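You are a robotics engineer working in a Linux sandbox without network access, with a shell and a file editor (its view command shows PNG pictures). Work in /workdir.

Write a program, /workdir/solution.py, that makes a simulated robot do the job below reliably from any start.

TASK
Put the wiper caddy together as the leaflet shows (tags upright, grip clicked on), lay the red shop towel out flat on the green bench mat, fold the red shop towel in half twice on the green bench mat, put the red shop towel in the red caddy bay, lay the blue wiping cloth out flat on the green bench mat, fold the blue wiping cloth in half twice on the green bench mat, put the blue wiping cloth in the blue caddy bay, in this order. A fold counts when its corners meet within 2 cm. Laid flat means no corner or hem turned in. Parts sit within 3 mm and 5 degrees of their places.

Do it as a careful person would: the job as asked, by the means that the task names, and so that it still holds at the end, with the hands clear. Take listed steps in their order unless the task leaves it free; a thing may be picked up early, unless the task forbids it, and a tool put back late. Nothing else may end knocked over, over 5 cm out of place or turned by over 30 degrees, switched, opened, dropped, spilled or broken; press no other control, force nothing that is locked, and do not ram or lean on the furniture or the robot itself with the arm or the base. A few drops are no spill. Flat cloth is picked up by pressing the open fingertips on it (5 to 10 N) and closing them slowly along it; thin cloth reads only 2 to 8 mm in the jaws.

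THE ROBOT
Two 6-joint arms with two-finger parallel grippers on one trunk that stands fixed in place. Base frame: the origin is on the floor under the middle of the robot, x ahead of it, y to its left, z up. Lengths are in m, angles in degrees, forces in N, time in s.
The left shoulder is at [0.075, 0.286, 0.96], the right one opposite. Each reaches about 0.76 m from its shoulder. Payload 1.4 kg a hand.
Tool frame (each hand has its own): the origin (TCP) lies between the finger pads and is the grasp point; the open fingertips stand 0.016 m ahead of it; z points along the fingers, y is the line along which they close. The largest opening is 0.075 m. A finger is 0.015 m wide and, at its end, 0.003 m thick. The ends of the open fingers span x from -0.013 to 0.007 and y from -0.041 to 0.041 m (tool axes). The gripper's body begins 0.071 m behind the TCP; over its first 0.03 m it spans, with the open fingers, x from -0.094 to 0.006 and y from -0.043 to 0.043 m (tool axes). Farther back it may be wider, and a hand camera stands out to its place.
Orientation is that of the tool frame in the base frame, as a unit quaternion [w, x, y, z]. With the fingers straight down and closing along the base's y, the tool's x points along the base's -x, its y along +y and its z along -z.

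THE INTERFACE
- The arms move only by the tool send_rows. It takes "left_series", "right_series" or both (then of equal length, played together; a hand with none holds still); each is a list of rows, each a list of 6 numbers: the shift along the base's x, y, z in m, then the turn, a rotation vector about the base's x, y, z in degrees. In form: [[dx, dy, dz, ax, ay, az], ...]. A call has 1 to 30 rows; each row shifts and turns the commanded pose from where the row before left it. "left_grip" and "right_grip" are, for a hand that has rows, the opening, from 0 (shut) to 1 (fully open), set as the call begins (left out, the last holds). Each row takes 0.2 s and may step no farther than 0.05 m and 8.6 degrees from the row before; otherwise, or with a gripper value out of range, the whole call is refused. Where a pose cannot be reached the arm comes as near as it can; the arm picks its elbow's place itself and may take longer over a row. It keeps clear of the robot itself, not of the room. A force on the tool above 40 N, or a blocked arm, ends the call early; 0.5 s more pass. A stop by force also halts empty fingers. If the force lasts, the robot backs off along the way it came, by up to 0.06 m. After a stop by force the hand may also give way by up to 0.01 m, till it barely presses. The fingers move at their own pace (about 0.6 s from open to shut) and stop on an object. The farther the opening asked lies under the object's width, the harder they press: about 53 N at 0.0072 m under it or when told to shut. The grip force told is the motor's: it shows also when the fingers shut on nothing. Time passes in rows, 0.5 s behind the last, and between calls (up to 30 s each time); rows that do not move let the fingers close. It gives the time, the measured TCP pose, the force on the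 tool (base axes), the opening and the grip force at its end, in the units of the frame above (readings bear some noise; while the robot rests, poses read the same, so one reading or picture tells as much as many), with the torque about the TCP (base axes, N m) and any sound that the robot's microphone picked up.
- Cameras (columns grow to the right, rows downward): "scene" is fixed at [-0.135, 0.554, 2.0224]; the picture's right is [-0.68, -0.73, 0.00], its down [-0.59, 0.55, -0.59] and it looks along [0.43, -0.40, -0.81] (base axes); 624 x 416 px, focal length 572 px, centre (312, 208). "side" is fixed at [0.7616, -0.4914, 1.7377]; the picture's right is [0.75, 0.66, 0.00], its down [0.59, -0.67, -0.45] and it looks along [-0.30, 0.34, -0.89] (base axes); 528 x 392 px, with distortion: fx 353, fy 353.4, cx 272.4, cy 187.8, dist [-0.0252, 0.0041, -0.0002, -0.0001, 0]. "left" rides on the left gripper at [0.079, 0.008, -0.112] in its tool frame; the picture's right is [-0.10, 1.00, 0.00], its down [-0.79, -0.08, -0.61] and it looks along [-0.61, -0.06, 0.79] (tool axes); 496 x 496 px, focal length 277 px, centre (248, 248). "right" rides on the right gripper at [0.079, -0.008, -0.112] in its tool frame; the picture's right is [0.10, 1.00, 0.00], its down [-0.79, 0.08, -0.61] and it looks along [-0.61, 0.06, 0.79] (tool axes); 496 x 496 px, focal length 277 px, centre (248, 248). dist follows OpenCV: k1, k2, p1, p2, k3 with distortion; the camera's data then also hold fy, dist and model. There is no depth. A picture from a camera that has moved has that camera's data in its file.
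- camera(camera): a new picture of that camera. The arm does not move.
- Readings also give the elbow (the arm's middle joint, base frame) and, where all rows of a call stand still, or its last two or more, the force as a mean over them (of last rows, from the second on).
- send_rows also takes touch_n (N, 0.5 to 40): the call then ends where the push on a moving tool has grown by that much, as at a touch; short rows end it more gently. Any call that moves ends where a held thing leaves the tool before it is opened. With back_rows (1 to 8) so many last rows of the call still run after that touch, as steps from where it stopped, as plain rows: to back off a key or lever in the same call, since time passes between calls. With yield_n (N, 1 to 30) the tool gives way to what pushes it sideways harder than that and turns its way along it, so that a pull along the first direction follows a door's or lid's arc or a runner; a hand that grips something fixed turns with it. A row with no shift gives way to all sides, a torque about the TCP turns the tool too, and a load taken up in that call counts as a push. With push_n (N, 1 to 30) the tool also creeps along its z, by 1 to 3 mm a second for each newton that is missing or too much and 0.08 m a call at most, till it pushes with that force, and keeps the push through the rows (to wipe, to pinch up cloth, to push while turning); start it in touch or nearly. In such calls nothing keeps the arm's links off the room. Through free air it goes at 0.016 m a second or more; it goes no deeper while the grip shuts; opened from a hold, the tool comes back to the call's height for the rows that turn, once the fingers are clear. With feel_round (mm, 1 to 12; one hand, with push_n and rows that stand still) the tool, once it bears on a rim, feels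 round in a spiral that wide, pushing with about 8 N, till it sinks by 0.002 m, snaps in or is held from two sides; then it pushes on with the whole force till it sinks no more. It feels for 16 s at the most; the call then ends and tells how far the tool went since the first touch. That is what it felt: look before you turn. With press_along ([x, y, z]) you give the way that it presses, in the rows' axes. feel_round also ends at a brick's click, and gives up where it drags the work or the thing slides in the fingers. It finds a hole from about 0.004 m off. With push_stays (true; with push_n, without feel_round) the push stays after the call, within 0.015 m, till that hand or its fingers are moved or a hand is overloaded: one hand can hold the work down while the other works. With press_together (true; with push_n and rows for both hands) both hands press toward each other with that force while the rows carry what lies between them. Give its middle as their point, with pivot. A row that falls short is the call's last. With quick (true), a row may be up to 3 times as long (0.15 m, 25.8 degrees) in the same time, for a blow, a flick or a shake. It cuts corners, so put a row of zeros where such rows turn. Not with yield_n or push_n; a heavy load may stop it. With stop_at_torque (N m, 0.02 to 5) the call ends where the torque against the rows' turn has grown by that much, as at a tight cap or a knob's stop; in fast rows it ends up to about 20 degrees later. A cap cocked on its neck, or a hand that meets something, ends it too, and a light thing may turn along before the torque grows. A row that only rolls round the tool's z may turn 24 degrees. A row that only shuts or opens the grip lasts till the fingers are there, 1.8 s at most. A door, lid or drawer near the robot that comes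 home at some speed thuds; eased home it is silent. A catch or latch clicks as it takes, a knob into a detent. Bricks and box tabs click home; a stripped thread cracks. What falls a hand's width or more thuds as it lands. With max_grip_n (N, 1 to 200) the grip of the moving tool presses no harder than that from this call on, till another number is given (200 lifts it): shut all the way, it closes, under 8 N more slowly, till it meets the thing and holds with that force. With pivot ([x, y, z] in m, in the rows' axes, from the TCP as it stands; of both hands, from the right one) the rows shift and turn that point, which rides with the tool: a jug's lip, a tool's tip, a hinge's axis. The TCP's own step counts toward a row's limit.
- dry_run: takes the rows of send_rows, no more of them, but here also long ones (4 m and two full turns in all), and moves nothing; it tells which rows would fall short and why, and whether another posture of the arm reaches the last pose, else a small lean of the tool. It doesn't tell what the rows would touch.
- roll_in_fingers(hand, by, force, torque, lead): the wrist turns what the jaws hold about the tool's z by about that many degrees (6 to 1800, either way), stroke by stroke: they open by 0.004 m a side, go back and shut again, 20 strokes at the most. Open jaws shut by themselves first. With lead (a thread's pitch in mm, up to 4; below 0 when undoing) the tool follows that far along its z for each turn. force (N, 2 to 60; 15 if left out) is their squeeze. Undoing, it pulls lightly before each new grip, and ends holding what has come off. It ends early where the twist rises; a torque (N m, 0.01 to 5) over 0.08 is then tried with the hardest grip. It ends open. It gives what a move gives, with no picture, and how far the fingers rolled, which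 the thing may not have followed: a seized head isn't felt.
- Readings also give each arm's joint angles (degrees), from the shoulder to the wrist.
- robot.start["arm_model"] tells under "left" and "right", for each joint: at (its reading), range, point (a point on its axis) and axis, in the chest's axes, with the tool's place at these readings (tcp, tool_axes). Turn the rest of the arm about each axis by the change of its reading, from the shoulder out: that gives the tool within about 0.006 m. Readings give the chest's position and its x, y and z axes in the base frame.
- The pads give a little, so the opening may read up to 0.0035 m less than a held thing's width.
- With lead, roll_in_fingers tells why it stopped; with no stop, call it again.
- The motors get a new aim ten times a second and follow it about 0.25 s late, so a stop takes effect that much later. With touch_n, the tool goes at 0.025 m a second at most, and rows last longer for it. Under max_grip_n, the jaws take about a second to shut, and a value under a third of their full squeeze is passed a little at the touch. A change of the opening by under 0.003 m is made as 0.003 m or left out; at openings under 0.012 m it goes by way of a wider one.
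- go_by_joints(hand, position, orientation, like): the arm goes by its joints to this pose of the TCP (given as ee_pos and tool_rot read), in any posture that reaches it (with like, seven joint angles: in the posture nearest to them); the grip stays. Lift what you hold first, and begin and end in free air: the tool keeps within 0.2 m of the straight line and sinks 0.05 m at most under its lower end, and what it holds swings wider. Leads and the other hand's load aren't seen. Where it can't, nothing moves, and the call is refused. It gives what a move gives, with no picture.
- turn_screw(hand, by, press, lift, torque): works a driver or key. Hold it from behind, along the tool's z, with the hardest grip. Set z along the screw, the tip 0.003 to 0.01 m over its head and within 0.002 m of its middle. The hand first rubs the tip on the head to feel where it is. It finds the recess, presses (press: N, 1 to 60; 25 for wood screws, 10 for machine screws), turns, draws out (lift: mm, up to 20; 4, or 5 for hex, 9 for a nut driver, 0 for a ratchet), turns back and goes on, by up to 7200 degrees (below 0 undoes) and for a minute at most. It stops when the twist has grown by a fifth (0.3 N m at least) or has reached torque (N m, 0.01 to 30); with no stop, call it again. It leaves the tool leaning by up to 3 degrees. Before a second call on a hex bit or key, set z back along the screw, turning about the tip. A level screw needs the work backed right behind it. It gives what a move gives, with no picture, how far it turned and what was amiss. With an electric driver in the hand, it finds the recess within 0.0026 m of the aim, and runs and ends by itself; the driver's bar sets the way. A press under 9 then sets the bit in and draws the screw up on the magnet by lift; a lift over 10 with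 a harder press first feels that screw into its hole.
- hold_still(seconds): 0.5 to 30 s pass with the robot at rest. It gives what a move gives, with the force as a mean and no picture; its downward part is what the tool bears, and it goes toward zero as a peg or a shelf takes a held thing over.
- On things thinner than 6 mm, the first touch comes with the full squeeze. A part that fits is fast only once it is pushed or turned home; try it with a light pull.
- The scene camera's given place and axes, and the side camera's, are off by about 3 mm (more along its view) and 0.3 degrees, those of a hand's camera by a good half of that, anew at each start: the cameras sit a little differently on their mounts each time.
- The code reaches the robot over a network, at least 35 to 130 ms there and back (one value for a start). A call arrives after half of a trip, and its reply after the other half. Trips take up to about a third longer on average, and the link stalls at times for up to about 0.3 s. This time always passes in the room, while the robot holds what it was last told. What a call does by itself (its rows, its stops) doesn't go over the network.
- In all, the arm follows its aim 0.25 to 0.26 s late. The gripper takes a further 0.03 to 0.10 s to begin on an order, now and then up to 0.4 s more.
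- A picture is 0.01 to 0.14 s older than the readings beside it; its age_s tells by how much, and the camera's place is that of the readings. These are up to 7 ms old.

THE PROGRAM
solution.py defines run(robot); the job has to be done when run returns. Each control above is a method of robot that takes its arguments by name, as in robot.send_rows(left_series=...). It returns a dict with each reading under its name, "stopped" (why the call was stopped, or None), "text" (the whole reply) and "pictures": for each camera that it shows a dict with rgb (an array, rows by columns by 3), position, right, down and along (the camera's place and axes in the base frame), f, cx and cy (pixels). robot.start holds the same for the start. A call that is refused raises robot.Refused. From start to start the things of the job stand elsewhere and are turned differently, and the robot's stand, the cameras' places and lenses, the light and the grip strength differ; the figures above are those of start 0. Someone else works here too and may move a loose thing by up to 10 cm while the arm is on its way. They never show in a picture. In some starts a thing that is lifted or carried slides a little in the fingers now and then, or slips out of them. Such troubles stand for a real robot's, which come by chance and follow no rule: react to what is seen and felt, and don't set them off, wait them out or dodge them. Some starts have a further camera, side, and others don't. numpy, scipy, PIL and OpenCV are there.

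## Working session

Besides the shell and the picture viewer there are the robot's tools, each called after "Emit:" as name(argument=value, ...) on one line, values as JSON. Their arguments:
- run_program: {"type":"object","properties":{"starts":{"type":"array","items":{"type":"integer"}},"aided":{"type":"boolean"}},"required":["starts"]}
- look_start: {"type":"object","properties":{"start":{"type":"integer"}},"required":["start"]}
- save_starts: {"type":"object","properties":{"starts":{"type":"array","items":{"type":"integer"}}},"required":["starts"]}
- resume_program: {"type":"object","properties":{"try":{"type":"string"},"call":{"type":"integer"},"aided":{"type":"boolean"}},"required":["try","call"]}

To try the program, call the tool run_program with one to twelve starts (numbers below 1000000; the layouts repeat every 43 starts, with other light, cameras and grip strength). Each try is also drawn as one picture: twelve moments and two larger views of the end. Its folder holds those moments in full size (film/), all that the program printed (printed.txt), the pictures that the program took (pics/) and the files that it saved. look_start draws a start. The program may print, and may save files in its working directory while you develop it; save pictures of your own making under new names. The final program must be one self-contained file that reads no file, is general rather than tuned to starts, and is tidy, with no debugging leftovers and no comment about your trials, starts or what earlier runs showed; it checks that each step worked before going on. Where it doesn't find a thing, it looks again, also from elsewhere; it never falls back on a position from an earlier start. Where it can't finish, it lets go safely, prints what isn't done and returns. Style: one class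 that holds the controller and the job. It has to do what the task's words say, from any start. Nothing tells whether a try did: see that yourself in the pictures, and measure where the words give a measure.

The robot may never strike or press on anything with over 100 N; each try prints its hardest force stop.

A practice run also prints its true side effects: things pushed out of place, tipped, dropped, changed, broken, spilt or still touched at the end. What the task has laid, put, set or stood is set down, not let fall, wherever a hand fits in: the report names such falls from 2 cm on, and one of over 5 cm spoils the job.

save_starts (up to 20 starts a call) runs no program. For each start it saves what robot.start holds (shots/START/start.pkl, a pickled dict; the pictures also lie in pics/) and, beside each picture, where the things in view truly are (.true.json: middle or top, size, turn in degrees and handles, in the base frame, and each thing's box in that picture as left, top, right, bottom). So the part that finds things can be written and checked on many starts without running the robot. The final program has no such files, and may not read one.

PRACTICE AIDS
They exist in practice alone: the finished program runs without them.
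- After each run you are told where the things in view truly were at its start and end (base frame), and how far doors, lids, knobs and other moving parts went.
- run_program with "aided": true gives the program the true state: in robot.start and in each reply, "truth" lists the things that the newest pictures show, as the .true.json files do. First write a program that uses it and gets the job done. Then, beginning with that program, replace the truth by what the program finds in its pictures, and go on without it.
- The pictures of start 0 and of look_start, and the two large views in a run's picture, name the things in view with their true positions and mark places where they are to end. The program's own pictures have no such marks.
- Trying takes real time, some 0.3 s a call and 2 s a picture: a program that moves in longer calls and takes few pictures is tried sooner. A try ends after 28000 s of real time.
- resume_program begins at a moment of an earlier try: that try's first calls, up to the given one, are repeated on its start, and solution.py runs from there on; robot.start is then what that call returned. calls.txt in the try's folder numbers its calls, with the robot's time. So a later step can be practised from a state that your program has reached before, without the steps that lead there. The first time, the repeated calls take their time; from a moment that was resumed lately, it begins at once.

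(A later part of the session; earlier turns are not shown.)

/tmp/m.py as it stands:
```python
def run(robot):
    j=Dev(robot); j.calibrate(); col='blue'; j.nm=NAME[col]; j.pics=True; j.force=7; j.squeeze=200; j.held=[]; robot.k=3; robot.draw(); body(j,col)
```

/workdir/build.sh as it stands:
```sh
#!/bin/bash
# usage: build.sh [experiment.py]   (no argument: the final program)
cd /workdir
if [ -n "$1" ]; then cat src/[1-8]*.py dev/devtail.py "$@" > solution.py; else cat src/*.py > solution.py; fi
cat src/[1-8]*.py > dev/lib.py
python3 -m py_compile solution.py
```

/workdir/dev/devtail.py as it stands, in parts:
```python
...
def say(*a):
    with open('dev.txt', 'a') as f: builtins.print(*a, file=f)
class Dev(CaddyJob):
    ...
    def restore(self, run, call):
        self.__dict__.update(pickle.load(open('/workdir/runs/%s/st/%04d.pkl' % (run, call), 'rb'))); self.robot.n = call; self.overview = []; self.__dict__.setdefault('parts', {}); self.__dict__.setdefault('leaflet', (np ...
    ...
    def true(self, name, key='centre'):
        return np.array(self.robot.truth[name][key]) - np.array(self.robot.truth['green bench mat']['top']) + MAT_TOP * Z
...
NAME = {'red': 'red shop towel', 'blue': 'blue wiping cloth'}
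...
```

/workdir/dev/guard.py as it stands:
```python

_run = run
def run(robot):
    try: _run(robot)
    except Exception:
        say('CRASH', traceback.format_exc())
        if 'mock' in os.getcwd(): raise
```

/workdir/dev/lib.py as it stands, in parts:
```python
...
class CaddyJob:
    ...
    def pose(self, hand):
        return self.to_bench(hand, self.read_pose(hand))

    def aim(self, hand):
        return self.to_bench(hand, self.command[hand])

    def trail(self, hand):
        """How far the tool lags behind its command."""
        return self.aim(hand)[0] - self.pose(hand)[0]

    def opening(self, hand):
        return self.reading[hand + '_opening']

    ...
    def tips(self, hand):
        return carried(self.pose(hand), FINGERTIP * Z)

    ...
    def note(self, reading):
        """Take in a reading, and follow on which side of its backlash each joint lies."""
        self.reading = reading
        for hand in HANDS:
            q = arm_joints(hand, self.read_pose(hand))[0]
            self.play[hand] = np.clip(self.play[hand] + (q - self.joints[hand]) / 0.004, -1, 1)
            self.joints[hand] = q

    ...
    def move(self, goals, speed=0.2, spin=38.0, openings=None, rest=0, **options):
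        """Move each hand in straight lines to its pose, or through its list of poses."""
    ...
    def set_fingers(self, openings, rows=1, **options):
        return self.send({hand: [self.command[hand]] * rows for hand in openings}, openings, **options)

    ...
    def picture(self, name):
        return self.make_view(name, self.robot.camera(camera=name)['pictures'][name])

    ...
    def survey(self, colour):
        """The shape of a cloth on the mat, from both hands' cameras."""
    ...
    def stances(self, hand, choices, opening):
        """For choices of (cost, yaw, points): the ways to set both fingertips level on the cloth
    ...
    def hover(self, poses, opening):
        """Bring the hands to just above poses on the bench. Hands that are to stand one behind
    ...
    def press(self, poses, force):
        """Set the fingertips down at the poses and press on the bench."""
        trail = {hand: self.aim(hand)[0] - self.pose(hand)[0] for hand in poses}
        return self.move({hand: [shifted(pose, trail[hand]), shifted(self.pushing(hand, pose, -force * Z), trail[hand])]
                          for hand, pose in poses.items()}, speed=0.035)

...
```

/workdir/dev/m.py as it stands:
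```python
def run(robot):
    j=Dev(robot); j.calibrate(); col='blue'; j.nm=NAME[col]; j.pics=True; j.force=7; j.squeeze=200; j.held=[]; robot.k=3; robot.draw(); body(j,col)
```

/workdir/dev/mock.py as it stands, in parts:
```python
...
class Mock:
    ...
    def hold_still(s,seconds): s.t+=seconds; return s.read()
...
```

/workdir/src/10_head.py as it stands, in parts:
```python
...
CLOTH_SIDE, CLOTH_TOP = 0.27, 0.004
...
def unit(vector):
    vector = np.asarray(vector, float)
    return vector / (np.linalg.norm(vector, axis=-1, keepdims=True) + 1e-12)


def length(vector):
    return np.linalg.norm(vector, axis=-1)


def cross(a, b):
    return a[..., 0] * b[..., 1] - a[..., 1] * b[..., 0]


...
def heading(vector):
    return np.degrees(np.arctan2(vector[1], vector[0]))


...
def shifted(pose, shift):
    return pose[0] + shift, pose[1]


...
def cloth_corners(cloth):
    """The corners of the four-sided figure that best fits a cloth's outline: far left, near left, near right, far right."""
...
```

```bash
cd /workdir; head -c 29000 src/50_fold.py
```

```text
    # ------------------------------------------------------------ spreading a cloth

    def draw_out(self, cloth):
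        """Lift a heap by a jutting corner and trail it across the mat; gives the places where it was let go."""
        hand = 'left' if cloth['middle'][1] > 0.0 else 'right'
        choices = []
        for corner in cloth['corners']:
            for cost, poses, _ in self.pinch_stances(hand, cloth, corner['point'] + 0.02 * corner['inward'], 0.05)[:1]:
                merit = length(corner['point'] - cloth['middle']) + 0.06 * corner_merit(corner) - 0.012 * cost
                choices.append((merit + self.random.normal(0, 0.005), poses))
        choices = choices or self.pinch_stances(hand, cloth, cloth['middle'], 0.05)[:1]
        if not choices:
            raise RuntimeError(f"the {cloth['colour']} cloth is out of reach")
        return self.trail_over_mat(hand, max(choices, key=lambda choice: choice[0])[1][0], cloth['middle'])

    def trail_over_mat(self, hand, pose, middle):
        """Pinch a cloth with one hand and trail it across the mat; gives the places where it was let go."""
        self.park(OTHER[hand])
        self.plan({hand: pose})
        if self.pinch({hand: pose}, middle, 0.05):
            side = SIDE[hand]
            route = [at_height(0.6 * middle + 0.4 * pose[0][:2], 0.4), (0, -0.13 * side, 0.41),
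                     (0, 0.12 * side, 0.06), (0, 0.01 + 0.15 * side, 0.026)]
            self.move({hand: [self.reach_down(hand, point) for point in route]})
        self.let_go([hand], 0.05)
        return [self.tips(hand)[:2]]

    def plan_lay(self, cloth, handled):
        """Both hands' poses for pinching the ends of a hem, one not handled just now if possible,
        and the way along x (1 or -1) that this hem faces; the poses are None if there is no such pair."""
        hems = [(merit * 0.45 ** sum(any(length(end['point'] - place) < 0.07 for place in handled) for end in ends), *ends)
                for merit, *ends in likely_hems(cloth)]
        best, plan = 0, (None, 0)
        swing = 100 if cloth['area'] < 0.045 or hem_faults(cloth)[2][1::2].min() > 0.015 else 55
        for merit, a, b in sorted(hems, key=lambda hem: -hem[0])[:5]:
            along = unit(b['point'] - a['point'])
            inward = np.array([-along[1], along[0]])
            ends = [end['point'] + 0.018 * end['inward'] + (PINCH_WIDTH / 2 + OVERHANG - 0.013) * inward for end in (a, b)]
            for left, right in (ends, ends[::-1]):
                if merit > best and abs(wrap(heading(left - right) - 90)) < swing:
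                    poses, cost = self.best_stance({
                        'left': self.pinch_stances('left', cloth, left, PINCH_WIDTH, heading(right - left)),
                        'right': self.pinch_stances('right', cloth, right, PINCH_WIDTH, heading(left - right))})
                    if merit / (1 + 0.1 * cost) > best:
                        best = merit / (1 + 0.1 * cost)
                        plan = {hand: path[0] for hand, path in poses.items()}, 1 if cross(inward, right - left) > 0 else -1
        return plan

    def lay_out(self, cloth, grips, way):
        """Lift the cloth by the ends of a hem, pull that taut and trail the cloth onto the mat. The hands then
        draw back, so that the hem comes to lie outward. Gives the places where the cloth was let go."""
        self.plan(grips)
        if not self.pinch(grips, cloth['middle']):
            self.put_down(HANDS)
            return [pose[0][:2] for pose in grips.values()]
        line = self.tips('left') - self.tips('right')
        swing = wrap(90 - heading(line))
        yaws = {hand: np.clip(self.wrist_state(hand, grips[hand])[3] + swing + 28 * SIDE[hand], -85, 85) - 28 * SIDE[hand]
                for hand in HANDS}
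        leans = {'left': 16 * (yaws['left'] < -60), 'right': 6 * (yaws['right'] > 60)}
        landing = np.array([np.clip(self.bench[0][0] + way * 0.16, 0.245, 0.58) - self.bench[0][0],
                            max(0, length(line) - 0.24) / 2, 0])
        ahead, hanging, width = way * X, CLOTH_SIDE - PINCH_WIDTH - OVERHANG, min(length(line), 0.3)
        trail = dict.fromkeys(HANDS, 0)

        def step(back, height, tilt=0):
            return {hand: shifted(self.over_cloth(hand, landing - back * ahead + SIDE[hand] * width / 2 * Y, height,
                                                  yaws[hand], leans[hand], tilt * ahead), trail[hand]) for hand in HANDS}

        self.follow([{hand: shifted(self.aim(hand), 0.08 * max(toward(swing)[0], 0) * Z) for hand in HANDS}, step(0.22, hanging + 0.07)])
        trail = {hand: self.trail(hand) * [1, 0, 1] for hand in HANDS}
        if min(self.tips(hand)[2] for hand in HANDS) < hanging + 0.03:
            say('ACT held down')
            self.put_down(HANDS)
            return [pose[0][:2] for pose in grips.values()]
        for _ in range(5):
            width += 0.025
            self.follow([step(0.22, hanging + 0.07)], speed=0.1)
            reached = length(self.tips('left') - self.tips('right'))
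            if width - reached > 0.015 or width > 0.3:
                break
        width = reached + 0.012
        say('PINCH width', round(reached, 3), [self.opening(hand) for hand in HANDS], way, yaws)
        laid = self.follow([step(0.24, hanging + 0.015), step(0.195, hanging - 0.02), step(0.025, 0.035, -15), step(0, 0.018, -15),
                            step(0.014, 0.008, -12), step(0.022, 0.005, -6), step(0.03, 0.004)], speed=0.16)
        if not laid:
            self.put_down(HANDS)
        elif reached > 0.215 and max(map(self.opening, HANDS)) < 0.0032:
            trail, width = dict.fromkeys(HANDS, 0), reached
            self.unpinch(step(0.03, 0), PINCH_WIDTH + 0.004)
        else:
            say('NOWIPE')
            self.let_go(HANDS)
        return [np.array([0.11 * way, 0.12 * side]) for side in (1, -1)]

    def stretch(self, cloth, way):
        """Slide the hem that faces this way along x outward, keeping it taut, until the cloth is drawn tight;
        tells whether the hands could do that."""
        first, second, third, fourth = np.roll(hem_faults(cloth)[0], 2 - way, 0)
        sides = [second - first, third - second, fourth - third, first - fourth]
        turned = np.mean([wrap(heading(side), 90) for side in sides])
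        outward, along = way * toward(turned / 2)[:2], way * toward(turned / 2 + 90)[:2]
        tight = CLOTH_SIDE + 0.01 + abs((third - fourth) @ outward) / 2
        inset = (0.0045 + 0.0015 * way) * outward
        goal = way * np.clip(way * ((third + fourth) / 2 + tight * outward), [CLOTH_SIDE / 2 - 0.008, -0.016], [MAT_HALF - 0.006, 0.016])
        for opening in (0.064, 0.0):
            stances = {}
            for hand, tip, end in zip(HANDS[::-way], (first, second), (-along, along)):
                inner = cloth['outline'][length(cloth['outline'] - tip + 0.085 * end).argmin()]
                start = tip + (0.007 + opening / 2) * unit(inner - tip) - inset
                finish = goal + (CLOTH_SIDE / 2 - 0.002 - opening / 2) * end - inset
                finish += max(0, (start - finish) @ outward + 0.004) * outward
                points = [start, finish - 0.85 * ((finish - start) @ outward) * outward, finish]
                square = wrap(heading(inner - tip) + 90, 180)
                stances[hand] = self.stances(hand, [(abs(off) / 120, square + off, points)
                                                    for off in ([0] if opening else range(-105, 106, 15))], opening)
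            paths = self.best_stance(stances, 0.017)[0]
            if paths:
                return self.stroke([paths], opening, 5.0 if opening else 3.5)
        return False

    def comb(self, cloth, way):
        """Slide the hem that faces this way along x over the edge of the mat and back, so that the edge
        strips open what is turned under; tells whether the hands could do that."""
        corners, blunt = (np.roll(values, 2 - way, 0)[:2] for values in (cloth_corners(cloth), hem_faults(cloth)[1]))
        for opening, margin in ((0.045, 0.005), (0.0, 0.005), (0.0, 0.02)):
            stances = {}
            for hand, corner in zip(HANDS[::-way], corners):
                start = corner - [way * (0.022 + 1.4 * max(blunt.max(), 0.008)), SIDE[hand] * (0.012 + opening / 2)]
                out = np.array([way * max(MAT_HALF - margin, way * start[0] + 0.005), start[1]])
                stances[hand] = self.stances(hand, [(abs(yaw) / 120, yaw, [start, out, out - [way * 0.06, 0]])
                                                    for yaw in ([0] if opening else range(-105, 106, 15))], opening)
            paths = self.best_stance(stances, 0.017)[0]
            if paths:
                legs = [{hand: path[leg:leg + 2] for hand, path in paths.items()} for leg in (0, 1)]
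                return self.stroke(legs, opening, 4.0 if opening else 2.8)
        return False

    def pull_apart(self, cloth, side):
        """Slide the ends of the left (1) or right (-1) hem apart until it is tight; tells whether the hands could do that.
        The hand that reaches across comes and goes low, under the other arm."""
        tips = np.roll(hem_faults(cloth)[0], 1 - side, 0)[:2]
        along = unit(tips[1] - tips[0])
        inside = 0.012 * np.array([-along[1], along[0]])
        middle = np.clip(tips.mean(0), [-0.015, -1], [0.015, 1])
        routes = [[tip + inside - 0.006 * end, middle + inside + (CLOTH_SIDE / 2 - 0.002) * end]
                  for tip, end in zip(tips, (-along, along))]
        paths = min((self.best_stance({hand: self.stances(hand, [(abs(yaw) / 150, yaw, route) for yaw in range(-120, 121, 20)], 0.0)
                                       for hand, route in zip(hands, routes)}, 0.025)
                     for hands in (HANDS, HANDS[::-1])), key=lambda choice: choice[1])[0]
        if paths is None:
            return False
        self.plan({hand: path[0] for hand, path in paths.items()})
        aside = {hand: shifted(path[0], 0.035 * Z + 0.09 * (SIDE[hand] - side) * Y) for hand, path in paths.items()}
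        ready = self.move({hand: [aside[hand], shifted(path[0], 0.016 * Z + 0.015 * unit(path[0][0] - path[1][0]))]
                           for hand, path in paths.items()}, openings=dict.fromkeys(HANDS, 0.0))
        if ready:
            self.slide([paths], 3.5)
        self.move({hand: [shifted(self.pose(hand), 0.025 * Z), aside[hand]] for hand in HANDS}, speed=0.15)
        return ready

    def crimp(self, cloth, corner):
        """Pinch a ridge across a corner and draw it flat again, which takes an upward curl out of it;
        tells whether the hand could do that."""
        corners, hand = cloth_corners(cloth), HANDS[corner // 2]
        inward = unit(corners[corner - 2] - corners[corner])
        route = [corners[corner] + depth * inward for depth in (0.055, 0.025)]
        for _, (start, pose), _ in self.stances(hand, [(abs(off) / 30, heading(inward) + square + off, route)
                                                       for square in (90, -90) for off in range(-30, 31, 15)], 0.03)[:1]:
            self.plan({hand: pose})
            if self.hover({hand: start}, 0.022):
                self.move({hand: shifted(pose, 0.008 * Z)}, speed=0.08)
                self.nip({hand: pose})
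                self.unpinch({hand: pose}, 0.03)
                return True
        return False

    def smooth(self, cloth, due, done):
        """Make the next stroke on a cloth that lies nearly open, and tell whether one was worth making. due lists
        the hems, by the way they face, that are to be drawn out next, and done the strokes since the cloth was laid."""
        _, blunt, short, _ = hem_faults(cloth)
        if len(done) >= STROKES or cloth['area'] < 0.042 or blunt.max() > 0.02 or abs(short[1::2] if due else short).max() > 0.033:
            return False
        turned_in = {corner: way for corner, way in enumerate((1, -1, -1, 1)) if blunt[corner] > BLUNT + 0.0005}
        last = {way: stroke for stroke, way in done if stroke in (self.comb, self.stretch)}
        combs = [(self.comb, way) for way in (1, -1) if last.get(way) != self.comb and done.count((self.comb, way)) < 2]
        tucked = [comb for comb in combs if comb[1] in turned_in.values()]
        if due:
            way = due.pop(0)
            strokes = [comb for comb in tucked if comb[1] == way and comb not in done] + [(self.stretch, way)]
        else:
            curled = [(self.crimp, corner) for corner, way in turned_in.items()
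                      if done.count((self.comb, way)) > done.count((self.crimp, corner))]
            strokes = [(self.pull_apart, side) for side in (1, -1) if short[1 - side] > SHORT_HEM]
            strokes += combs if short[::2].max() > 0.01 else [(self.stretch, 1), (self.stretch, -1)][::1 if short[3] > short[1] else -1]
            strokes = curled + tucked + [stroke for stroke in strokes if done.count(stroke) < 1 + (stroke[0] == self.stretch)]
        for stroke, way in strokes:
            done.append((stroke, way))
            say('ACT', 'K' if stroke == self.crimp else stroke.__name__[0].upper(), way)
            if stroke(cloth, way):
                if stroke == self.comb:
                    due[:] = -way, way
                return True
        return False

    def spread(self, cloth, handled):
        """Lay a cloth out flat on the mat, taking it elsewhere than at the places handled; gives it as it then lies.
        Small waves that outlast the strokes are put up with."""
        colour, due, done = cloth['colour'], [], []
        for step in range(SPREAD_STEPS):
            if lies_flat(cloth, min(0.0007 * len(done), 0.004) + min(0.00012 * step, 0.004)):
                return cloth
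            if abs(cloth['middle']).max() > MAT_HALF:
                handled, due, done = self.draw_out(cloth), [], []
            elif not self.smooth(cloth, due, done):
                grips, way = self.plan_lay(cloth, handled)
                say('ACT lay', way)
                handled = self.lay_out(cloth, grips, way) if grips else self.draw_out(cloth)
                due, done = [-way, way] if grips else [], []
            cloth = self.survey(colour) or self.fetch_back(colour)
        raise RuntimeError(f'the {colour} cloth does not come to lie flat')

    # ------------------------------------------------------------ folding and stowing

    def fold_once(self, cloth):
        """Lift the flat cloth by the middle of its left and right hems, and trail it onto the mat away from the robot."""
        tips = hem_faults(cloth)[0]
        ends = {'left': tips[:2].mean(0), 'right': tips[2:].mean(0)}
        inward = {hand: unit(ends[OTHER[hand]] - ends[hand]) for hand in HANDS}
        paths = self.best_stance({hand: self.stances(hand, [(0, heading(inward[hand]), [ends[hand] + 0.017 * inward[hand]])], WIDE_PINCH)
                                  for hand in HANDS})[0]
        grips = paths and {hand: path[0] for hand, path in paths.items()}
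        if not (grips and self.hover(grips, WIDE_PINCH)):
            return False
        self.plan(grips)
        if self.nip(grips):
            say('ACT miss')
            self.unpinch(grips, WIDE_PINCH)
            return False
        self.move({hand: shifted(pose, 0.03 * Z) for hand, pose in grips.items()}, speed=0.1, openings=dict.fromkeys(HANDS, 0.0))
        if not self.holds_cloth(HANDS):
            say('ACT lost')
            self.unpinch(grips, WIDE_PINCH)
            return False
        width = length(self.tips('left') - self.tips('right'))
        hanging, spine = (CLOTH_SIDE - WIDE_PINCH) / 2, np.clip(0.455 - self.bench[0][0], -0.02, 0.12)
        trail = dict.fromkeys(HANDS, 0)

        def step(along, height, tilt=0, stretch=0.012):
            return {hand: shifted(self.over_cloth(hand, (spine + along, 0.015 + SIDE[hand] * (width + stretch) / 2), height,
                                                  -90 * SIDE[hand], 11 + 7 * SIDE[hand], tilt * X), trail[hand]) for hand in HANDS}

        self.follow([{hand: shifted(self.aim(hand), 0.11 * Z) for hand in HANDS}, step(-hanging - 0.045, hanging + 0.02)], speed=0.12)
        self.shot('up1')
        trail = {hand: self.trail(hand) * [1, 0, 1] for hand in HANDS}
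        self.follow([step(-hanging - 0.04, hanging + 0.006), step(0.01 - hanging, hanging - 0.015),
                     step(-0.03, 0.03, 35), step(0, 0.006, 35)], speed=0.1)
        held = self.holds_cloth(HANDS)
        self.follow([step(0, 0.009, 35, 0)], openings=dict.fromkeys(HANDS, 0.016), rest=1)
        self.follow([step(0.02, 0.025, 35, 0), step(0.02, 0.1, 18, 0)], speed=0.1)
        return held

    def take_hems(self, colour, hem, ahead):
        """Pinch both hems of the strip with the right hand; gives the place, or None if that failed. Fingertips move
        only the layer that they stand on. So they push the upper hem back, raise a ridge in the lower one,
        draw the upper hem over that ridge again, and pinch the two together."""
        def at(inside, height=0.0):
            return self.over_cloth('right', hem + inside * ahead, height, heading(ahead), 20)

        def place():
            return (self.pose('right')[0] - at(0)[0]) @ np.c_[ahead, Z]

        def touch(inside, width):
            self.move({'right': [at(place()[0], 0.02), at(inside - 0.006, 0.02), at(inside, 0.012)]}, speed=0.1, openings={'right': width})
            trail = self.trail('right')
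            self.press({'right': at(inside)}, 2.5)
            return trail

        def slide(goal, trail):
            way = np.sign(goal - place()[0])
            self.move({'right': shifted(self.pushing('right', at(goal), 2 * (0.6 * way * ahead - Z)), trail)}, speed=0.05)
            for _ in range(2):
                if (goal - place()[0]) * way > 0.003:
                    self.shift(['right'], (goal - place()[0]) * ahead, speed=0.05)
            say('PINCH push', round((goal - place()[0]) * 1000, 1))

        def nip(trail, height):
            inside = place()[0]
            self.move({'right': shifted(self.pushing('right', at(inside), -PINCH_FORCE * Z), trail)}, speed=0.05)
            self.set_fingers({'right': 0.0})
            self.move({'right': at(inside, height)}, speed=0.08, openings={'right': 0.0})
            return inside

        self.hover({'right': at(HEM_HOLD)}, WIDE_PINCH)
        lower, upper = hem_edges(self.picture('right'), colour, hem, ahead)
        overshoot = 0.0
        for _ in range(9):
            aim = (lower + HEM_HOLD if upper - lower > HEM_STEP else upper + 0.02) - overshoot
            trail = touch(aim, WIDE_PINCH)
            inside, rise = place()
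            overshoot = (overshoot + inside - aim) / 2
            lower, upper = hem_edges(self.picture('right'), colour, hem + np.clip(rise, -0.003, 0.002) * Z, ahead)
            say('PINCH probe', *(np.round(np.array([inside - lower, upper - lower, lower, rise, overshoot, aim]) * 1000, 1)))
            if lower > 0.025:
                break
            if upper - lower <= HEM_STEP and inside > upper + 0.008:
                slide(inside + HEM_STEP + 0.009 - (upper - lower), trail)
            elif lower + 0.005 < inside < upper - 0.002:
                inside = nip(trail, 0.008)
                say('PINCH inner', self.opening('right'))
                if not self.holds_cloth(['right']):
                    self.unpinch({'right': at(inside)}, WIDE_PINCH)
                    continue
                if self.opening('right') < THICK_RIDGE:
                    self.set_fingers({'right': 0.026}); self.shot('open', ['right'])
                    trail = touch(upper + 0.008, 0.026); self.shot('on', ['right'])
                    slide(lower + 0.012, trail); self.shot('back', ['right'])
                    inside = place()[0]
                    self.move({'right': shifted(self.pose('right'), HEM_LIFT * Z)}, speed=0.05)
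                    self.set_fingers({'right': 0.0}); self.shot('shut', ['right'])
                self.move({'right': at(inside, 0.025)}, speed=0.08)
                view = self.picture('right')
                below = hem + (lower + 0.004) * ahead + np.linspace(-0.01, 0.01, 9)[:, None] * np.cross(Z, ahead)
                say('PINCHH', self.opening('right'), sample(view[colour], project(view, below))); self.corners('hem')
                if self.opening('right') >= THIN_RIDGE and sample(view[colour], project(view, below)).mean() < 0.3:
                    return hem + inside * ahead
                break
        self.put_down(['right'])
        return None

    def fold_again(self, cloth):
        """Lift the strip by the middle of its hems and of its spine, and trail it onto the mat toward the right."""
        corners = np.c_[cloth_corners(cloth), np.full(4, CLOTH_TOP)]
        left = unit(corners[0] + corners[1] - corners[2] - corners[3])
        ahead, yaw = np.cross(left, Z), heading(left) - 90
        stances = self.stances('left', [(0, yaw, [corners[::3].mean(0) - 0.028 * ahead])], PINCH_WIDTH)
        if not stances:
            return False
        far = stances[0][1][0]
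        self.park('left')
        hem = self.take_hems(cloth['colour'], corners[1:3].mean(0), ahead)
        if hem is None:
            return False
        turns = sorted(itertools.product(range(0, 61, 5), range(0, 46, 5), range(-30, 31, 15)),
                       key=lambda choice: np.hypot(choice[0], choice[1] - 20) + 0.7 * abs(choice[2]))
        aside = (shifted(self.on_cloth(hem, tipped(-tilt * left) @ hand_rotation(yaw + skew, lean)), 0.005 * Z)
                 for tilt, lean, skew in turns)
        aside = next((pose for pose in aside if self.room('right', pose) > 2 and self.arm_gap({'right': pose, 'left': far}) > 0.014
                      and self.trunk_gap('right', pose) > 0.025 and self.gap_to_things('right', pose, 0) > 0.008), None)
        if aside is None:
            say('PINCH no room')
            return self.put_down(['right'])
        self.move({'right': [shifted(self.aim('right'), -0.01 * Z), aside],
                   'left': [shifted(far, 0.03 * ahead + 0.15 * left + 0.15 * Z), shifted(far, 0.015 * ahead + 0.05 * left + 0.03 * Z)]},
                  openings={'left': PINCH_WIDTH + 0.002})
        self.move({'left': shifted(far, 0.016 * Z)}, speed=0.1)
        for attempt in range(3):
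            self.press({'left': far}, PINCH_FORCE + 1)
            self.set_fingers({'left': 0.0})
            if self.holds_cloth(['left']):
                break
            self.move({'left': shifted(far, 0.02 * Z)}, speed=0.1)
            self.move({'left': shifted(far, 0.016 * Z)}, openings={'left': PINCH_WIDTH + 0.008}, rest=1)
        say('PINCHS', self.opening('left'), self.wrist_state('right', aside).round(), self.wrist_state('left', far).round(), self.wrist_state('left', self.pose('left')).round()); self.shot('spine', ['left'])
        if not self.holds_cloth(HANDS):
            return self.put_down(HANDS)
        width, middle = length(self.tips('right') - self.tips('left')), (self.tips('right') + self.tips('left')) / 2
        hanging, end = (CLOTH_SIDE - PINCH_WIDTH) / 2, 0.02

        def step(along, height, tilt, stretch=0.003):
            return {'right': self.over_cloth('right', (middle[0] - (width + stretch) / 2, end - along), height, 0, 20, -tilt * Y),
                    'left': self.over_cloth('left', (middle[0] + (width + stretch) / 2, end - along), height, 0, 2, (45 - tilt) * Y)}

        held = self.follow([step(end - middle[1], 0.03, 30), step(end - middle[1], 0.11, 30), step(-hanging - 0.085, hanging + 0.02, 30)],
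                           speed=0.1, openings=dict.fromkeys(HANDS, 0.0))
        self.shot('up2', ['right'])
        if not (held and self.follow([step(-hanging - 0.08, hanging + 0.006, 30), step(-hanging - 0.02, hanging - 0.02, 35),
                                      step(-0.05, 0.045, 50), step(-0.02, 0.022, 55), step(0, 0.008, 55)], speed=0.1)):
            return self.put_down(HANDS)
        say('PINCH down', [self.wrist_state(h, self.pose(h)).round() for h in HANDS], self.arm_gap({}), self.gap_to_things('right', self.pose('right'), 0.02))
        held = self.holds_cloth(HANDS)
        self.follow([step(0, 0.011, 55, 0)], openings=dict.fromkeys(HANDS, 0.02), rest=1)
        self.follow([step(0.025, 0.025, 55, 0), step(0.025, 0.1, 40, 0)], speed=0.1)
        return held

    def scoop(self, cloth):
        """Slide a finger of the right hand under the spine of the folded cloth and grip all its layers."""
        corners = np.c_[cloth_corners(cloth), np.full(4, MAT_TOP)]
        left = unit(corners[0] + corners[1] - corners[2] - corners[3])
        spine = corners[2:].mean(0) - SCOOP_ASIDE * np.cross(left, Z)

        def blade(inside, height, tilt, opening=0.05):
            rotation = tipped(-tilt * left) @ hand_rotation(heading(left) - 90)
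            return spine + inside * left + height * Z + rotation @ [0, opening / 2 + 0.003, -FINGERTIP - 0.002], rotation

        tilt = next((tilt for tilt in range(66, 44, -3) if self.room('right', blade(-0.007, 0, tilt)) > 2
                     and self.gap_to_things('right', blade(-0.007, 0, tilt), 0.05) > 0.004), None)
        if tilt is None:
            return False
        self.park('left')
        self.move({'right': [blade(-0.007, 0.09, tilt), blade(-0.007, 0.008, tilt)]}, openings={'right': 0.05}, max_grip_n=200)
        trail = self.trail('right')
        self.move({'right': shifted(blade(-0.007, -0.003, tilt), trail)}, speed=0.03)
        off = self.pose('right')[0] - blade(-0.007, 0, tilt)[0]
        say('PINCH scoop', tilt, trail, off); self.shot('scoop', ['right'])
        trail[2] += off[2]
        self.move({'right': [shifted(blade(inside, height, tilt), trail) for inside, height in ((-0.004, 0.0015), (SCOOP_DEPTH, 0.003))]}, speed=0.06)
        self.shot('in', ['right'])
        self.move({'right': shifted(blade(SCOOP_DEPTH, 0.014, tilt - 8), trail)}, speed=0.06)
        self.move({'right': shifted(blade(SCOOP_DEPTH + 0.002, 0.026, tilt - 16, 0.0), trail)}, speed=0.05, openings={'right': 0.0}, rest=1)
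        say('PINCHE', self.opening('right')); self.shot('shut', ['right'])
        return self.holds_cloth(['right']) or self.put_down(['right'])

    def stow(self, cloth):
        """Carry the folded cloth by its spine, and trail it over the wall into its bay."""
        def step(y, height, tilt):
            point = carried(self.caddy, [BAY_X[cloth['colour']] - SCOOP_ASIDE, y, 0])
            return {'right': self.over_cloth('right', point, height, heading(self.caddy[1][:, 0]), 6, -tilt * self.caddy[1][:, 1])}

        if not self.scoop(cloth):
            return False
        self.empty_bays = [bay for bay in self.empty_bays if bay != cloth['colour']]
        held = self.follow([step(0.28, 0.07, 40), step(0.19, 0.13, 35), step(0.11, 0.14, 35)], speed=0.12)
        self.shot('over', ['right', 'scene'])
        held = held and self.follow([step(0.06, 0.115, 40), step(0.015, 0.075, 40)], speed=0.08)
        self.shot('rim', ['right', 'scene'])
        held = held and self.follow([step(-0.015, 0.04, 38), step(-0.04, 0.022, 33)], speed=0.06) and self.holds_cloth(['right'])
        self.shot('down', ['right', 'scene'])
        self.set_fingers({'right': 0.017})
        self.move({'right': [shifted(self.aim('right'), rise * Z - 0.012 * self.caddy[1][:, 1]) for rise in (0.022, 0.14)]}, speed=0.1)
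        return held

    def lies_in_bay(self, colour):
        """Whether the cloth is seen to lie folded within its bay."""
        floor = bay_floor(self.caddy, colour)
        self.move({'right': self.view_pose('right', floor[0], 0.36, heading(floor[1][:, 0]), 0)}, openings={'right': 0.0})
        view = self.look('right')
        tag = covered(view, [box_corners(self.seat_of(colour + ' tag'), PART_SIZE[colour + ' tag'])])
        cloth = cloth_shape(colour, [{**view, colour: view[colour] > tag}])
        if cloth is None:
            return False
        outline = carried(inverse(floor), np.c_[cloth['outline'], np.zeros(len(cloth['outline']))])[:, :2]
        say('BAY', outline.min(0), outline.max(0), cloth['area']); self.corners('bay')
        return np.all(abs(outline) < [0.097, 0.105]) and np.ptp(outline[:, 0]) < 0.175 and 0.0175 < cloth['area'] < 0.028

    def fetch_back(self, colour):
        """Take a cloth out of its bay and onto the mat; gives it as it then lies."""
        for attempt in range(3):
            middle = bay_floor(self.caddy, colour)[0][:2] + 0.015 * attempt * Y[:2]
            for _, poses, _ in self.stances('right', [(0, yaw, [middle]) for yaw in range(-180, 180, 15)], 0.05)[:1]:
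                self.trail_over_mat('right', poses[0], middle)
            cloth = self.survey(colour)
            if cloth:
                return cloth
        raise RuntimeError(f'the {colour} cloth is not to be found')

    def put_away(self, colour):
        """Lay a cloth flat, fold it twice and put it in its 
```

```bash
cd /workdir; tail -c +28900 src/50_fold.py; cat src/60_job.py src/90_run.py; cat dev/go.sh; cat exp/batch057.py; cat dev/t80.py
```

```text
ound')

    def put_away(self, colour):
        """Lay a cloth flat, fold it twice and put it in its bay. A step that leaves the cloth as it was
        is tried once more; where one comes out wrong, the cloth is laid flat again."""
        cloth, spine, folds, again, misses = self.whole_cloth(colour, []), [], 0, True, 0
        while misses < FOLD_MISSES:
            if folds == 0:
                self.pics = False
                cloth = self.spread(cloth or self.fetch_back(colour), spine)
                self.pics = True
            say('ACT', ('fold1', 'fold2', 'stow')[folds])
            done = (self.fold_once, self.fold_again, self.stow)[folds](cloth)
            if done and folds == 2 and self.lies_in_bay(colour):
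                return
            cloth, slack = self.survey(colour), 0.0005 * misses
            if done and folds < 2 and cloth and lies_folded(cloth, folds + 1, slack):
                folds, again = folds + 1, True
            elif again and folds and cloth and lies_folded(cloth, folds, slack + 0.001):
                again, misses = False, misses + 1
            else:
                spine, folds, misses = cloth_corners(cloth)[::3] if cloth else [], 0, misses + 1
        raise RuntimeError(f'the {colour} cloth does not come to lie folded in its bay')

    # ------------------------------------------------------------ the job

    def withdraw(self):
        """Set down whatever the hands still hold, and take them clear of the work."""
        for hand in HANDS:
            if self.reading[hand + '_grip_force'] > 3 and self.opening(hand) > 0.001:
                self.fly({hand: self.reach_down(hand, [0, 0.08 * SIDE[hand], 0.1])}, CARRY_HEIGHT)
                self.shift([hand], -0.08 * Z, speed=0.05)
                self.let_go([hand], self.opening(hand) + 0.02)
        self.fly({hand: self.park_pose(hand) for hand in HANDS})

    def work(self):
        """Do the steps of the job in their order, and tell which of them are left undone."""
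        steps = [('find the mat and the caddy', self.calibrate, ())]
        steps += [(f'fit the {name}', self.assemble, (name,)) for name in PART_SIZE]
        steps += [(f'lay flat, fold and stow the {colour} cloth', self.put_away, (colour,)) for colour in BAY_X]
        for number, (_, step, arguments) in enumerate(steps):
            try:
                step(*arguments)
            except Exception as trouble:
                print(f'Stopped: {trouble}. Not done:', '; '.join(words for words, _, _ in steps[number:]))
                break
        else:
            print('The caddy is put together and both cloths lie folded in their bays.')
        self.withdraw()


def run(robot):
    CaddyJob(robot).work()
cd /workdir; M=dev/m.py; grep -q "calibrate" exp/r.py && M=""
./build.sh "$@" exp/r.py $M && python3 dev/mock.py ${MS:-1} && ./build.sh "$@" exp/r.py dev/guard.py
class Late(Exception): pass
def run(robot):
    global HEM_LIFT, SCOOP_ASIDE
    j=Dev(robot); j.calibrate(); j.mark('cal'); mock='mock' in os.getcwd()
    s=int(os.getcwd().split('start')[-1]); j.random=np.random.default_rng(s)
    HEM_LIFT=(0.007,0.010)[s//2%2]; SCOOP_ASIDE=(0.015,0.025)[s%2]; say('VAR',HEM_LIFT,SCOOP_ASIDE)
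    survey=j.survey
    def timed(c):
        r=survey(c)
        if j.reading['time']>700 and not j.pics and not (r and lies_flat(r,0.004)) or j.reading['time']>850: raise Late
        return r
    Dev.survey=lambda self,c: timed(c)
    try:
        for col in ('red','blue')[::1-2*(s%2)]:
            j.nm=NAME[col]; say('ACT',col); j.put_away(col); say('DONE',col,j.reading['time'])
    except (Late,RuntimeError) as e:
        say('END',repr(e))
        if mock:
            cloth=survey(col)
            for w in (1,-1): print(j.stretch(cloth,w), j.comb(cloth,w), j.pull_apart(cloth,w))
            for k in range(4): survey(col); print('crimp', j.crimp(cloth,k))
            due,done=[1,-1],[]
            while j.smooth(cloth,due,done): pass
            j.fold_once(cloth); j.fold_again(cloth); j.stow(cloth); j.lies_in_bay(col); Dev.survey=lambda self,c: survey(c); j.fetch_back(col)
from tops import *
run=sys.argv[1]; V=views(run,False); T=[]; q=np.array(eval(sys.argv[2]))
for l in open('/workdir/runs/%s/dev.txt'%run):
    if l.startswith('TIP'):
        w=l.split(); v=V[int(w[1])]; fill(v); c=project(v,q); h=70
        T.append(label(cv2.resize(cv2.getRectSubPix(bgr(v['image']*1.3),(2*h,2*h),tuple(map(float,c))),(240,240),interpolation=cv2.INTER_CUBIC),w[2]))
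cv2.imwrite('/workdir/v/a.png',montage(T,6))
```

```bash
cd /workdir; cat > exp/r.py <<'EOF'
def body(j,col):
    cloth=j.survey(col); q=cloth_corners(cloth); k=1; hand='left'; inward=unit(q[k-2]-q[k])
    def tip(t,cam='left'):
        j.picture(cam); c=j.true(j.nm,'own_corners'); p=c[length(c[:,:2]-q[k]).argmin()]; f=j.tips(hand)
        say('TIP',j.robot.n,t,'in %.0f side %.0f z %.0f'%((p[:2]-q[k])@inward*1000,cross(inward,p[:2]-q[k])*1000,p[2]*1000),'finger %.0f %.0f %.0f'%((f[:2]-q[k])@inward*1000,cross(inward,f[:2]-q[k])*1000,f[2]*1000))
    route=[q[k]+d*inward for d in (0.05,0.02,0.007,-0.004)]
    P=j.stances(hand,[(abs(off)/30,heading(inward)+sq+off,route) for sq in (90,-90) for off in range(-30,31,15)],0.0)[0][1]
    j.hover({hand:P[0]},0.0); tip('hover'); trail=j.trail(hand)*Z
    j.move({hand:shifted(P[1],0.011*Z+trail)},speed=0.05); tip('mid')
    j.move({hand:shifted(P[3],0.011*Z+trail)},speed=0.05); tip('end')
    lack=(j.tips(hand)[:2]-route[2])@inward
    if lack>0.002: j.move({hand:shifted(j.aim(hand),-lack*np.r_[inward,0])},speed=0.05); tip('more')
    j.press({hand:shifted(j.pose(hand),(CLOTH_TOP-j.tips(hand)[2])*Z)},6); tip('press')
    j.note(j.robot.hold_still(seconds=2)); 
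    j.move({hand:shifted(j.pose(hand),0.03*Z)},speed=0.08); tip('up')
    j.note(j.robot.hold_still(seconds=2)); tip('later')
    j.survey(col)
def run(robot):
    j=Dev(robot); j.restore('057_start317',256); j.nm=NAME['blue']; body(j,'blue')
EOF
bash dev/go.sh 2>&1 | tail -3
```

```text
ok sim 52 real 8
```

Emit:
resume_program(try="057_start317", call=256, aided=true)

```text
start 317: the program ran to its end; ended at 487 s after 23 calls; force stops 0; side effects: none; picture: runs/059_start317/film.png
truly, at the start (base frame, m): divider middle [0.347, -0.5, 0.788], turned -6.0 degrees; red tag middle [0.522, -0.461, 0.781], turned -8.0 degrees; blue tag middle [0.747, -0.422, 0.781], turned -24.0 degrees; carry grip middle [0.632, -0.074, 0.753], turned -98.0 degrees; red shop towel middle [0.388, 0.307, 0.761], its own corners [[0.415, 0.32, 0.741], [0.474, 0.269, 0.751], [0.316, 0.315, 0.741], [0.346, 0.376, 0.742]], 25% lying open; green bench mat top [0.425, 0.0, 0.742], turned -90.0 degrees; red caddy bay top [0.368, -0.305, 0.744], turned -90.0 degrees; blue wiping cloth middle [0.578, 0.328, 0.762], its own corners [[0.511, 0.318, 0.741], [0.573, 0.254, 0.744], [0.602, 0.239, 0.741], [0.564, 0.438, 0.741]], 21% lying open; blue caddy bay top [0.562, -0.305, 0.744], turned -90.0 degrees; divider stand middle [0.347, -0.5, 0.753], turned -6.0 degrees; wiper caddy middle [0.465, -0.301, 0.765], turned -90.0 degrees; first tag stand middle [0.522, -0.461, 0.753], turned -8.0 degrees
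truly, at the end (base frame, m): divider middle [0.347, -0.5, 0.788], turned -6.0 degrees; red tag middle [0.522, -0.461, 0.781], turned -8.0 degrees; blue tag middle [0.747, -0.422, 0.781], turned -24.0 degrees; carry grip middle [0.632, -0.074, 0.753], turned -98.0 degrees; red shop towel middle [0.388, 0.307, 0.761], its own corners [[0.415, 0.32, 0.741], [0.474, 0.269, 0.751], [0.316, 0.315, 0.741], [0.346, 0.376, 0.742]], 25% lying open; green bench mat top [0.425, 0.0, 0.742], turned -90.0 degrees; red caddy bay top [0.368, -0.305, 0.744], turned -90.0 degrees; blue wiping cloth middle [0.415, 0.016, 0.744], its own corners [[0.549, 0.156, 0.746], [0.554, -0.12, 0.743], [0.282, -0.125, 0.747], [0.286, 0.143, 0.76]], 100% lying open; blue caddy bay top [0.562, -0.305, 0.744], turned -90.0 degrees; divider stand middle [0.347, -0.5, 0.753], turned -6.0 degrees; wiper caddy middle [0.465, -0.301, 0.765], turned -90.0 degrees; first tag stand middle [0.522, -0.461, 0.753], turned -8.0 degrees; leaflet middle [0.799, 0.082, 0.873], turned -95.0 degrees
```

```bash
cd /workdir; grep ^TIP runs/059_start317/dev.txt; cd dev; python3 t80.py 059_start317 "(-0.14,0.15,0.004)"
```

```text
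TIP 263 hover in 11 side 0 z 19 finger 51 2 21
TIP 265 mid in 11 side 0 z 19 finger 19 -0 11
TIP 267 end in -4 side -3 z 7 finger -5 -1 11
TIP 269 press in -5 side -4 z 2 finger -4 -0 5
TIP 272 up in 9 side -0 z 20 finger -6 1 35
TIP 274 later in 9 side -0 z 20 finger -6 1 36
```

View /workdir/v/a.png

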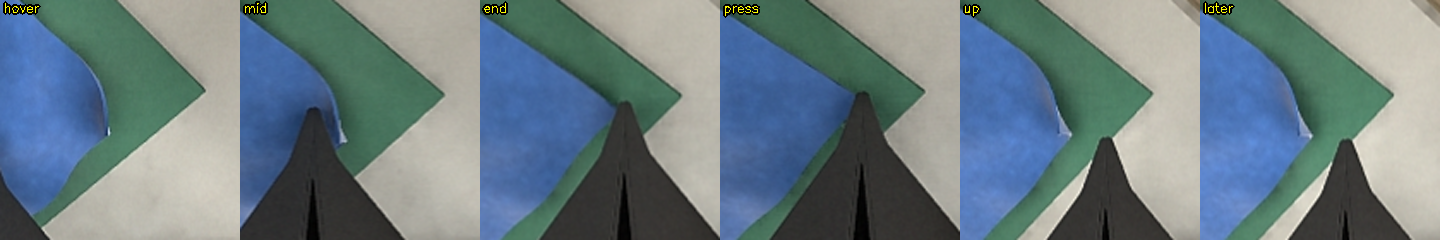

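```bash
cd /workdir; cat > exp/r.py <<'EOF'
def body(j,col):
    cloth=j.survey(col); q=cloth_corners(cloth); k=1; hand='left'; inward=unit(q[k-2]-q[k])
    def tip(t,cam='left'):
        j.picture(cam); c=j.true(j.nm,'own_corners'); p=c[length(c[:,:2]-q[k]).argmin()]; f=j.tips(hand)
        say('TIP',j.robot.n,t,'in %.0f side %.0f z %.0f'%((p[:2]-q[k])@inward*1000,cross(inward,p[:2]-q[k])*1000,p[2]*1000),'finger %.0f %.0f %.0f'%((f[:2]-q[k])@inward*1000,cross(inward,f[:2]-q[k])*1000,f[2]*1000),j.opening(hand))
    route=[q[k]+d*inward for d in (0.012,0.03,0.07,0.012)]
    P=j.stances(hand,[(abs(off)/30,heading(inward)+sq+off,route) for sq in (90,-90) for off in range(-30,31,15)],0.0)[0][1]
    j.hover({hand:shifted(P[0],0.012*Z)},0.03); tip('hover'); trail=j.trail(hand)*Z
    j.move({hand:shifted(P[0],0.004*Z+trail)},speed=0.05)
    j.set_fingers({hand:0.0}); tip('grip')
    j.move({hand:[shifted(P[1],0.03*Z+trail),shifted(P[2],0.02*Z+trail),shifted(P[2],0.002*Z+trail)]},speed=0.08); tip('back')
    j.note(j.robot.hold_still(seconds=2))
    j.move({hand:[shifted(P[2],0.02*Z+trail),shifted(P[1],0.03*Z+trail),shifted(P[3],0.006*Z+trail)]},speed=0.08); tip('ret')
    j.set_fingers({hand:0.02})
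    j.move({hand:shifted(j.pose(hand),0.03*Z)},speed=0.08); tip('up')
    j.note(j.robot.hold_still(seconds=2)); tip('later')
    j.survey(col)
def run(robot):
    j=Dev(robot); j.restore('057_start317',256); j.nm=NAME['blue']; body(j,'blue')
EOF
bash dev/go.sh 2>&1 | tail -3
```

```text
ok sim 55 real 11
```

Emit:
resume_program(try="057_start317", call=256, aided=true)

```text
start 317: the program ran to its end; ended at 490 s after 25 calls; force stops 0; side effects: none; picture: runs/060_start317/film.png
truly, at the start (base frame, m): divider middle [0.347, -0.5, 0.788], turned -6.0 degrees; red tag middle [0.522, -0.461, 0.781], turned -8.0 degrees; blue tag middle [0.747, -0.422, 0.781], turned -24.0 degrees; carry grip middle [0.632, -0.074, 0.753], turned -98.0 degrees; red shop towel middle [0.388, 0.307, 0.761], its own corners [[0.415, 0.32, 0.741], [0.474, 0.269, 0.751], [0.316, 0.315, 0.741], [0.346, 0.376, 0.742]], 25% lying open; green bench mat top [0.425, 0.0, 0.742], turned -90.0 degrees; red caddy bay top [0.368, -0.305, 0.744], turned -90.0 degrees; blue wiping cloth middle [0.578, 0.328, 0.762], its own corners [[0.511, 0.318, 0.741], [0.573, 0.254, 0.744], [0.602, 0.239, 0.741], [0.564, 0.438, 0.741]], 21% lying open; blue caddy bay top [0.562, -0.305, 0.744], turned -90.0 degrees; divider stand middle [0.347, -0.5, 0.753], turned -6.0 degrees; wiper caddy middle [0.465, -0.301, 0.765], turned -90.0 degrees; first tag stand middle [0.522, -0.461, 0.753], turned -8.0 degrees
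truly, at the end (base frame, m): divider middle [0.347, -0.5, 0.788], turned -6.0 degrees; red tag middle [0.522, -0.461, 0.781], turned -8.0 degrees; blue tag middle [0.747, -0.422, 0.781], turned -24.0 degrees; carry grip middle [0.632, -0.074, 0.753], turned -98.0 degrees; red shop towel middle [0.388, 0.307, 0.761], its own corners [[0.415, 0.32, 0.741], [0.474, 0.269, 0.751], [0.316, 0.315, 0.741], [0.346, 0.376, 0.742]], 25% lying open; green bench mat top [0.425, 0.0, 0.742], turned -90.0 degrees; red caddy bay top [0.368, -0.305, 0.744], turned -90.0 degrees; blue wiping cloth middle [0.414, 0.016, 0.744], its own corners [[0.547, 0.157, 0.746], [0.553, -0.119, 0.743], [0.28, -0.124, 0.747], [0.279, 0.147, 0.755]], 100% lying open; blue caddy bay top [0.562, -0.305, 0.744], turned -90.0 degrees; divider stand middle [0.347, -0.5, 0.753], turned -6.0 degrees; wiper caddy middle [0.465, -0.301, 0.765], turned -90.0 degrees; first tag stand middle [0.522, -0.461, 0.753], turned -8.0 degrees; leaflet middle [0.799, 0.082, 0.873], turned -95.0 degrees
```

```bash
cd /workdir; grep ^TIP runs/060_start317/dev.txt; cd dev; python3 t80.py 060_start317 "(-0.14,0.15,0.004)"
```

```text
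TIP 263 hover in 11 side 0 z 19 finger 13 1 32 0.03
TIP 266 grip in 11 side -1 z 20 finger 12 1 7 0.0017
TIP 268 back in 69 side -0 z 20 finger 70 2 7 0.0017
TIP 271 ret in 11 side -4 z 24 finger 12 -1 11 0.0017
TIP 274 up in 1 side -3 z 15 finger 8 -2 40 0.0196
TIP 276 later in 1 side -3 z 15 finger 8 -2 40 0.0196
```

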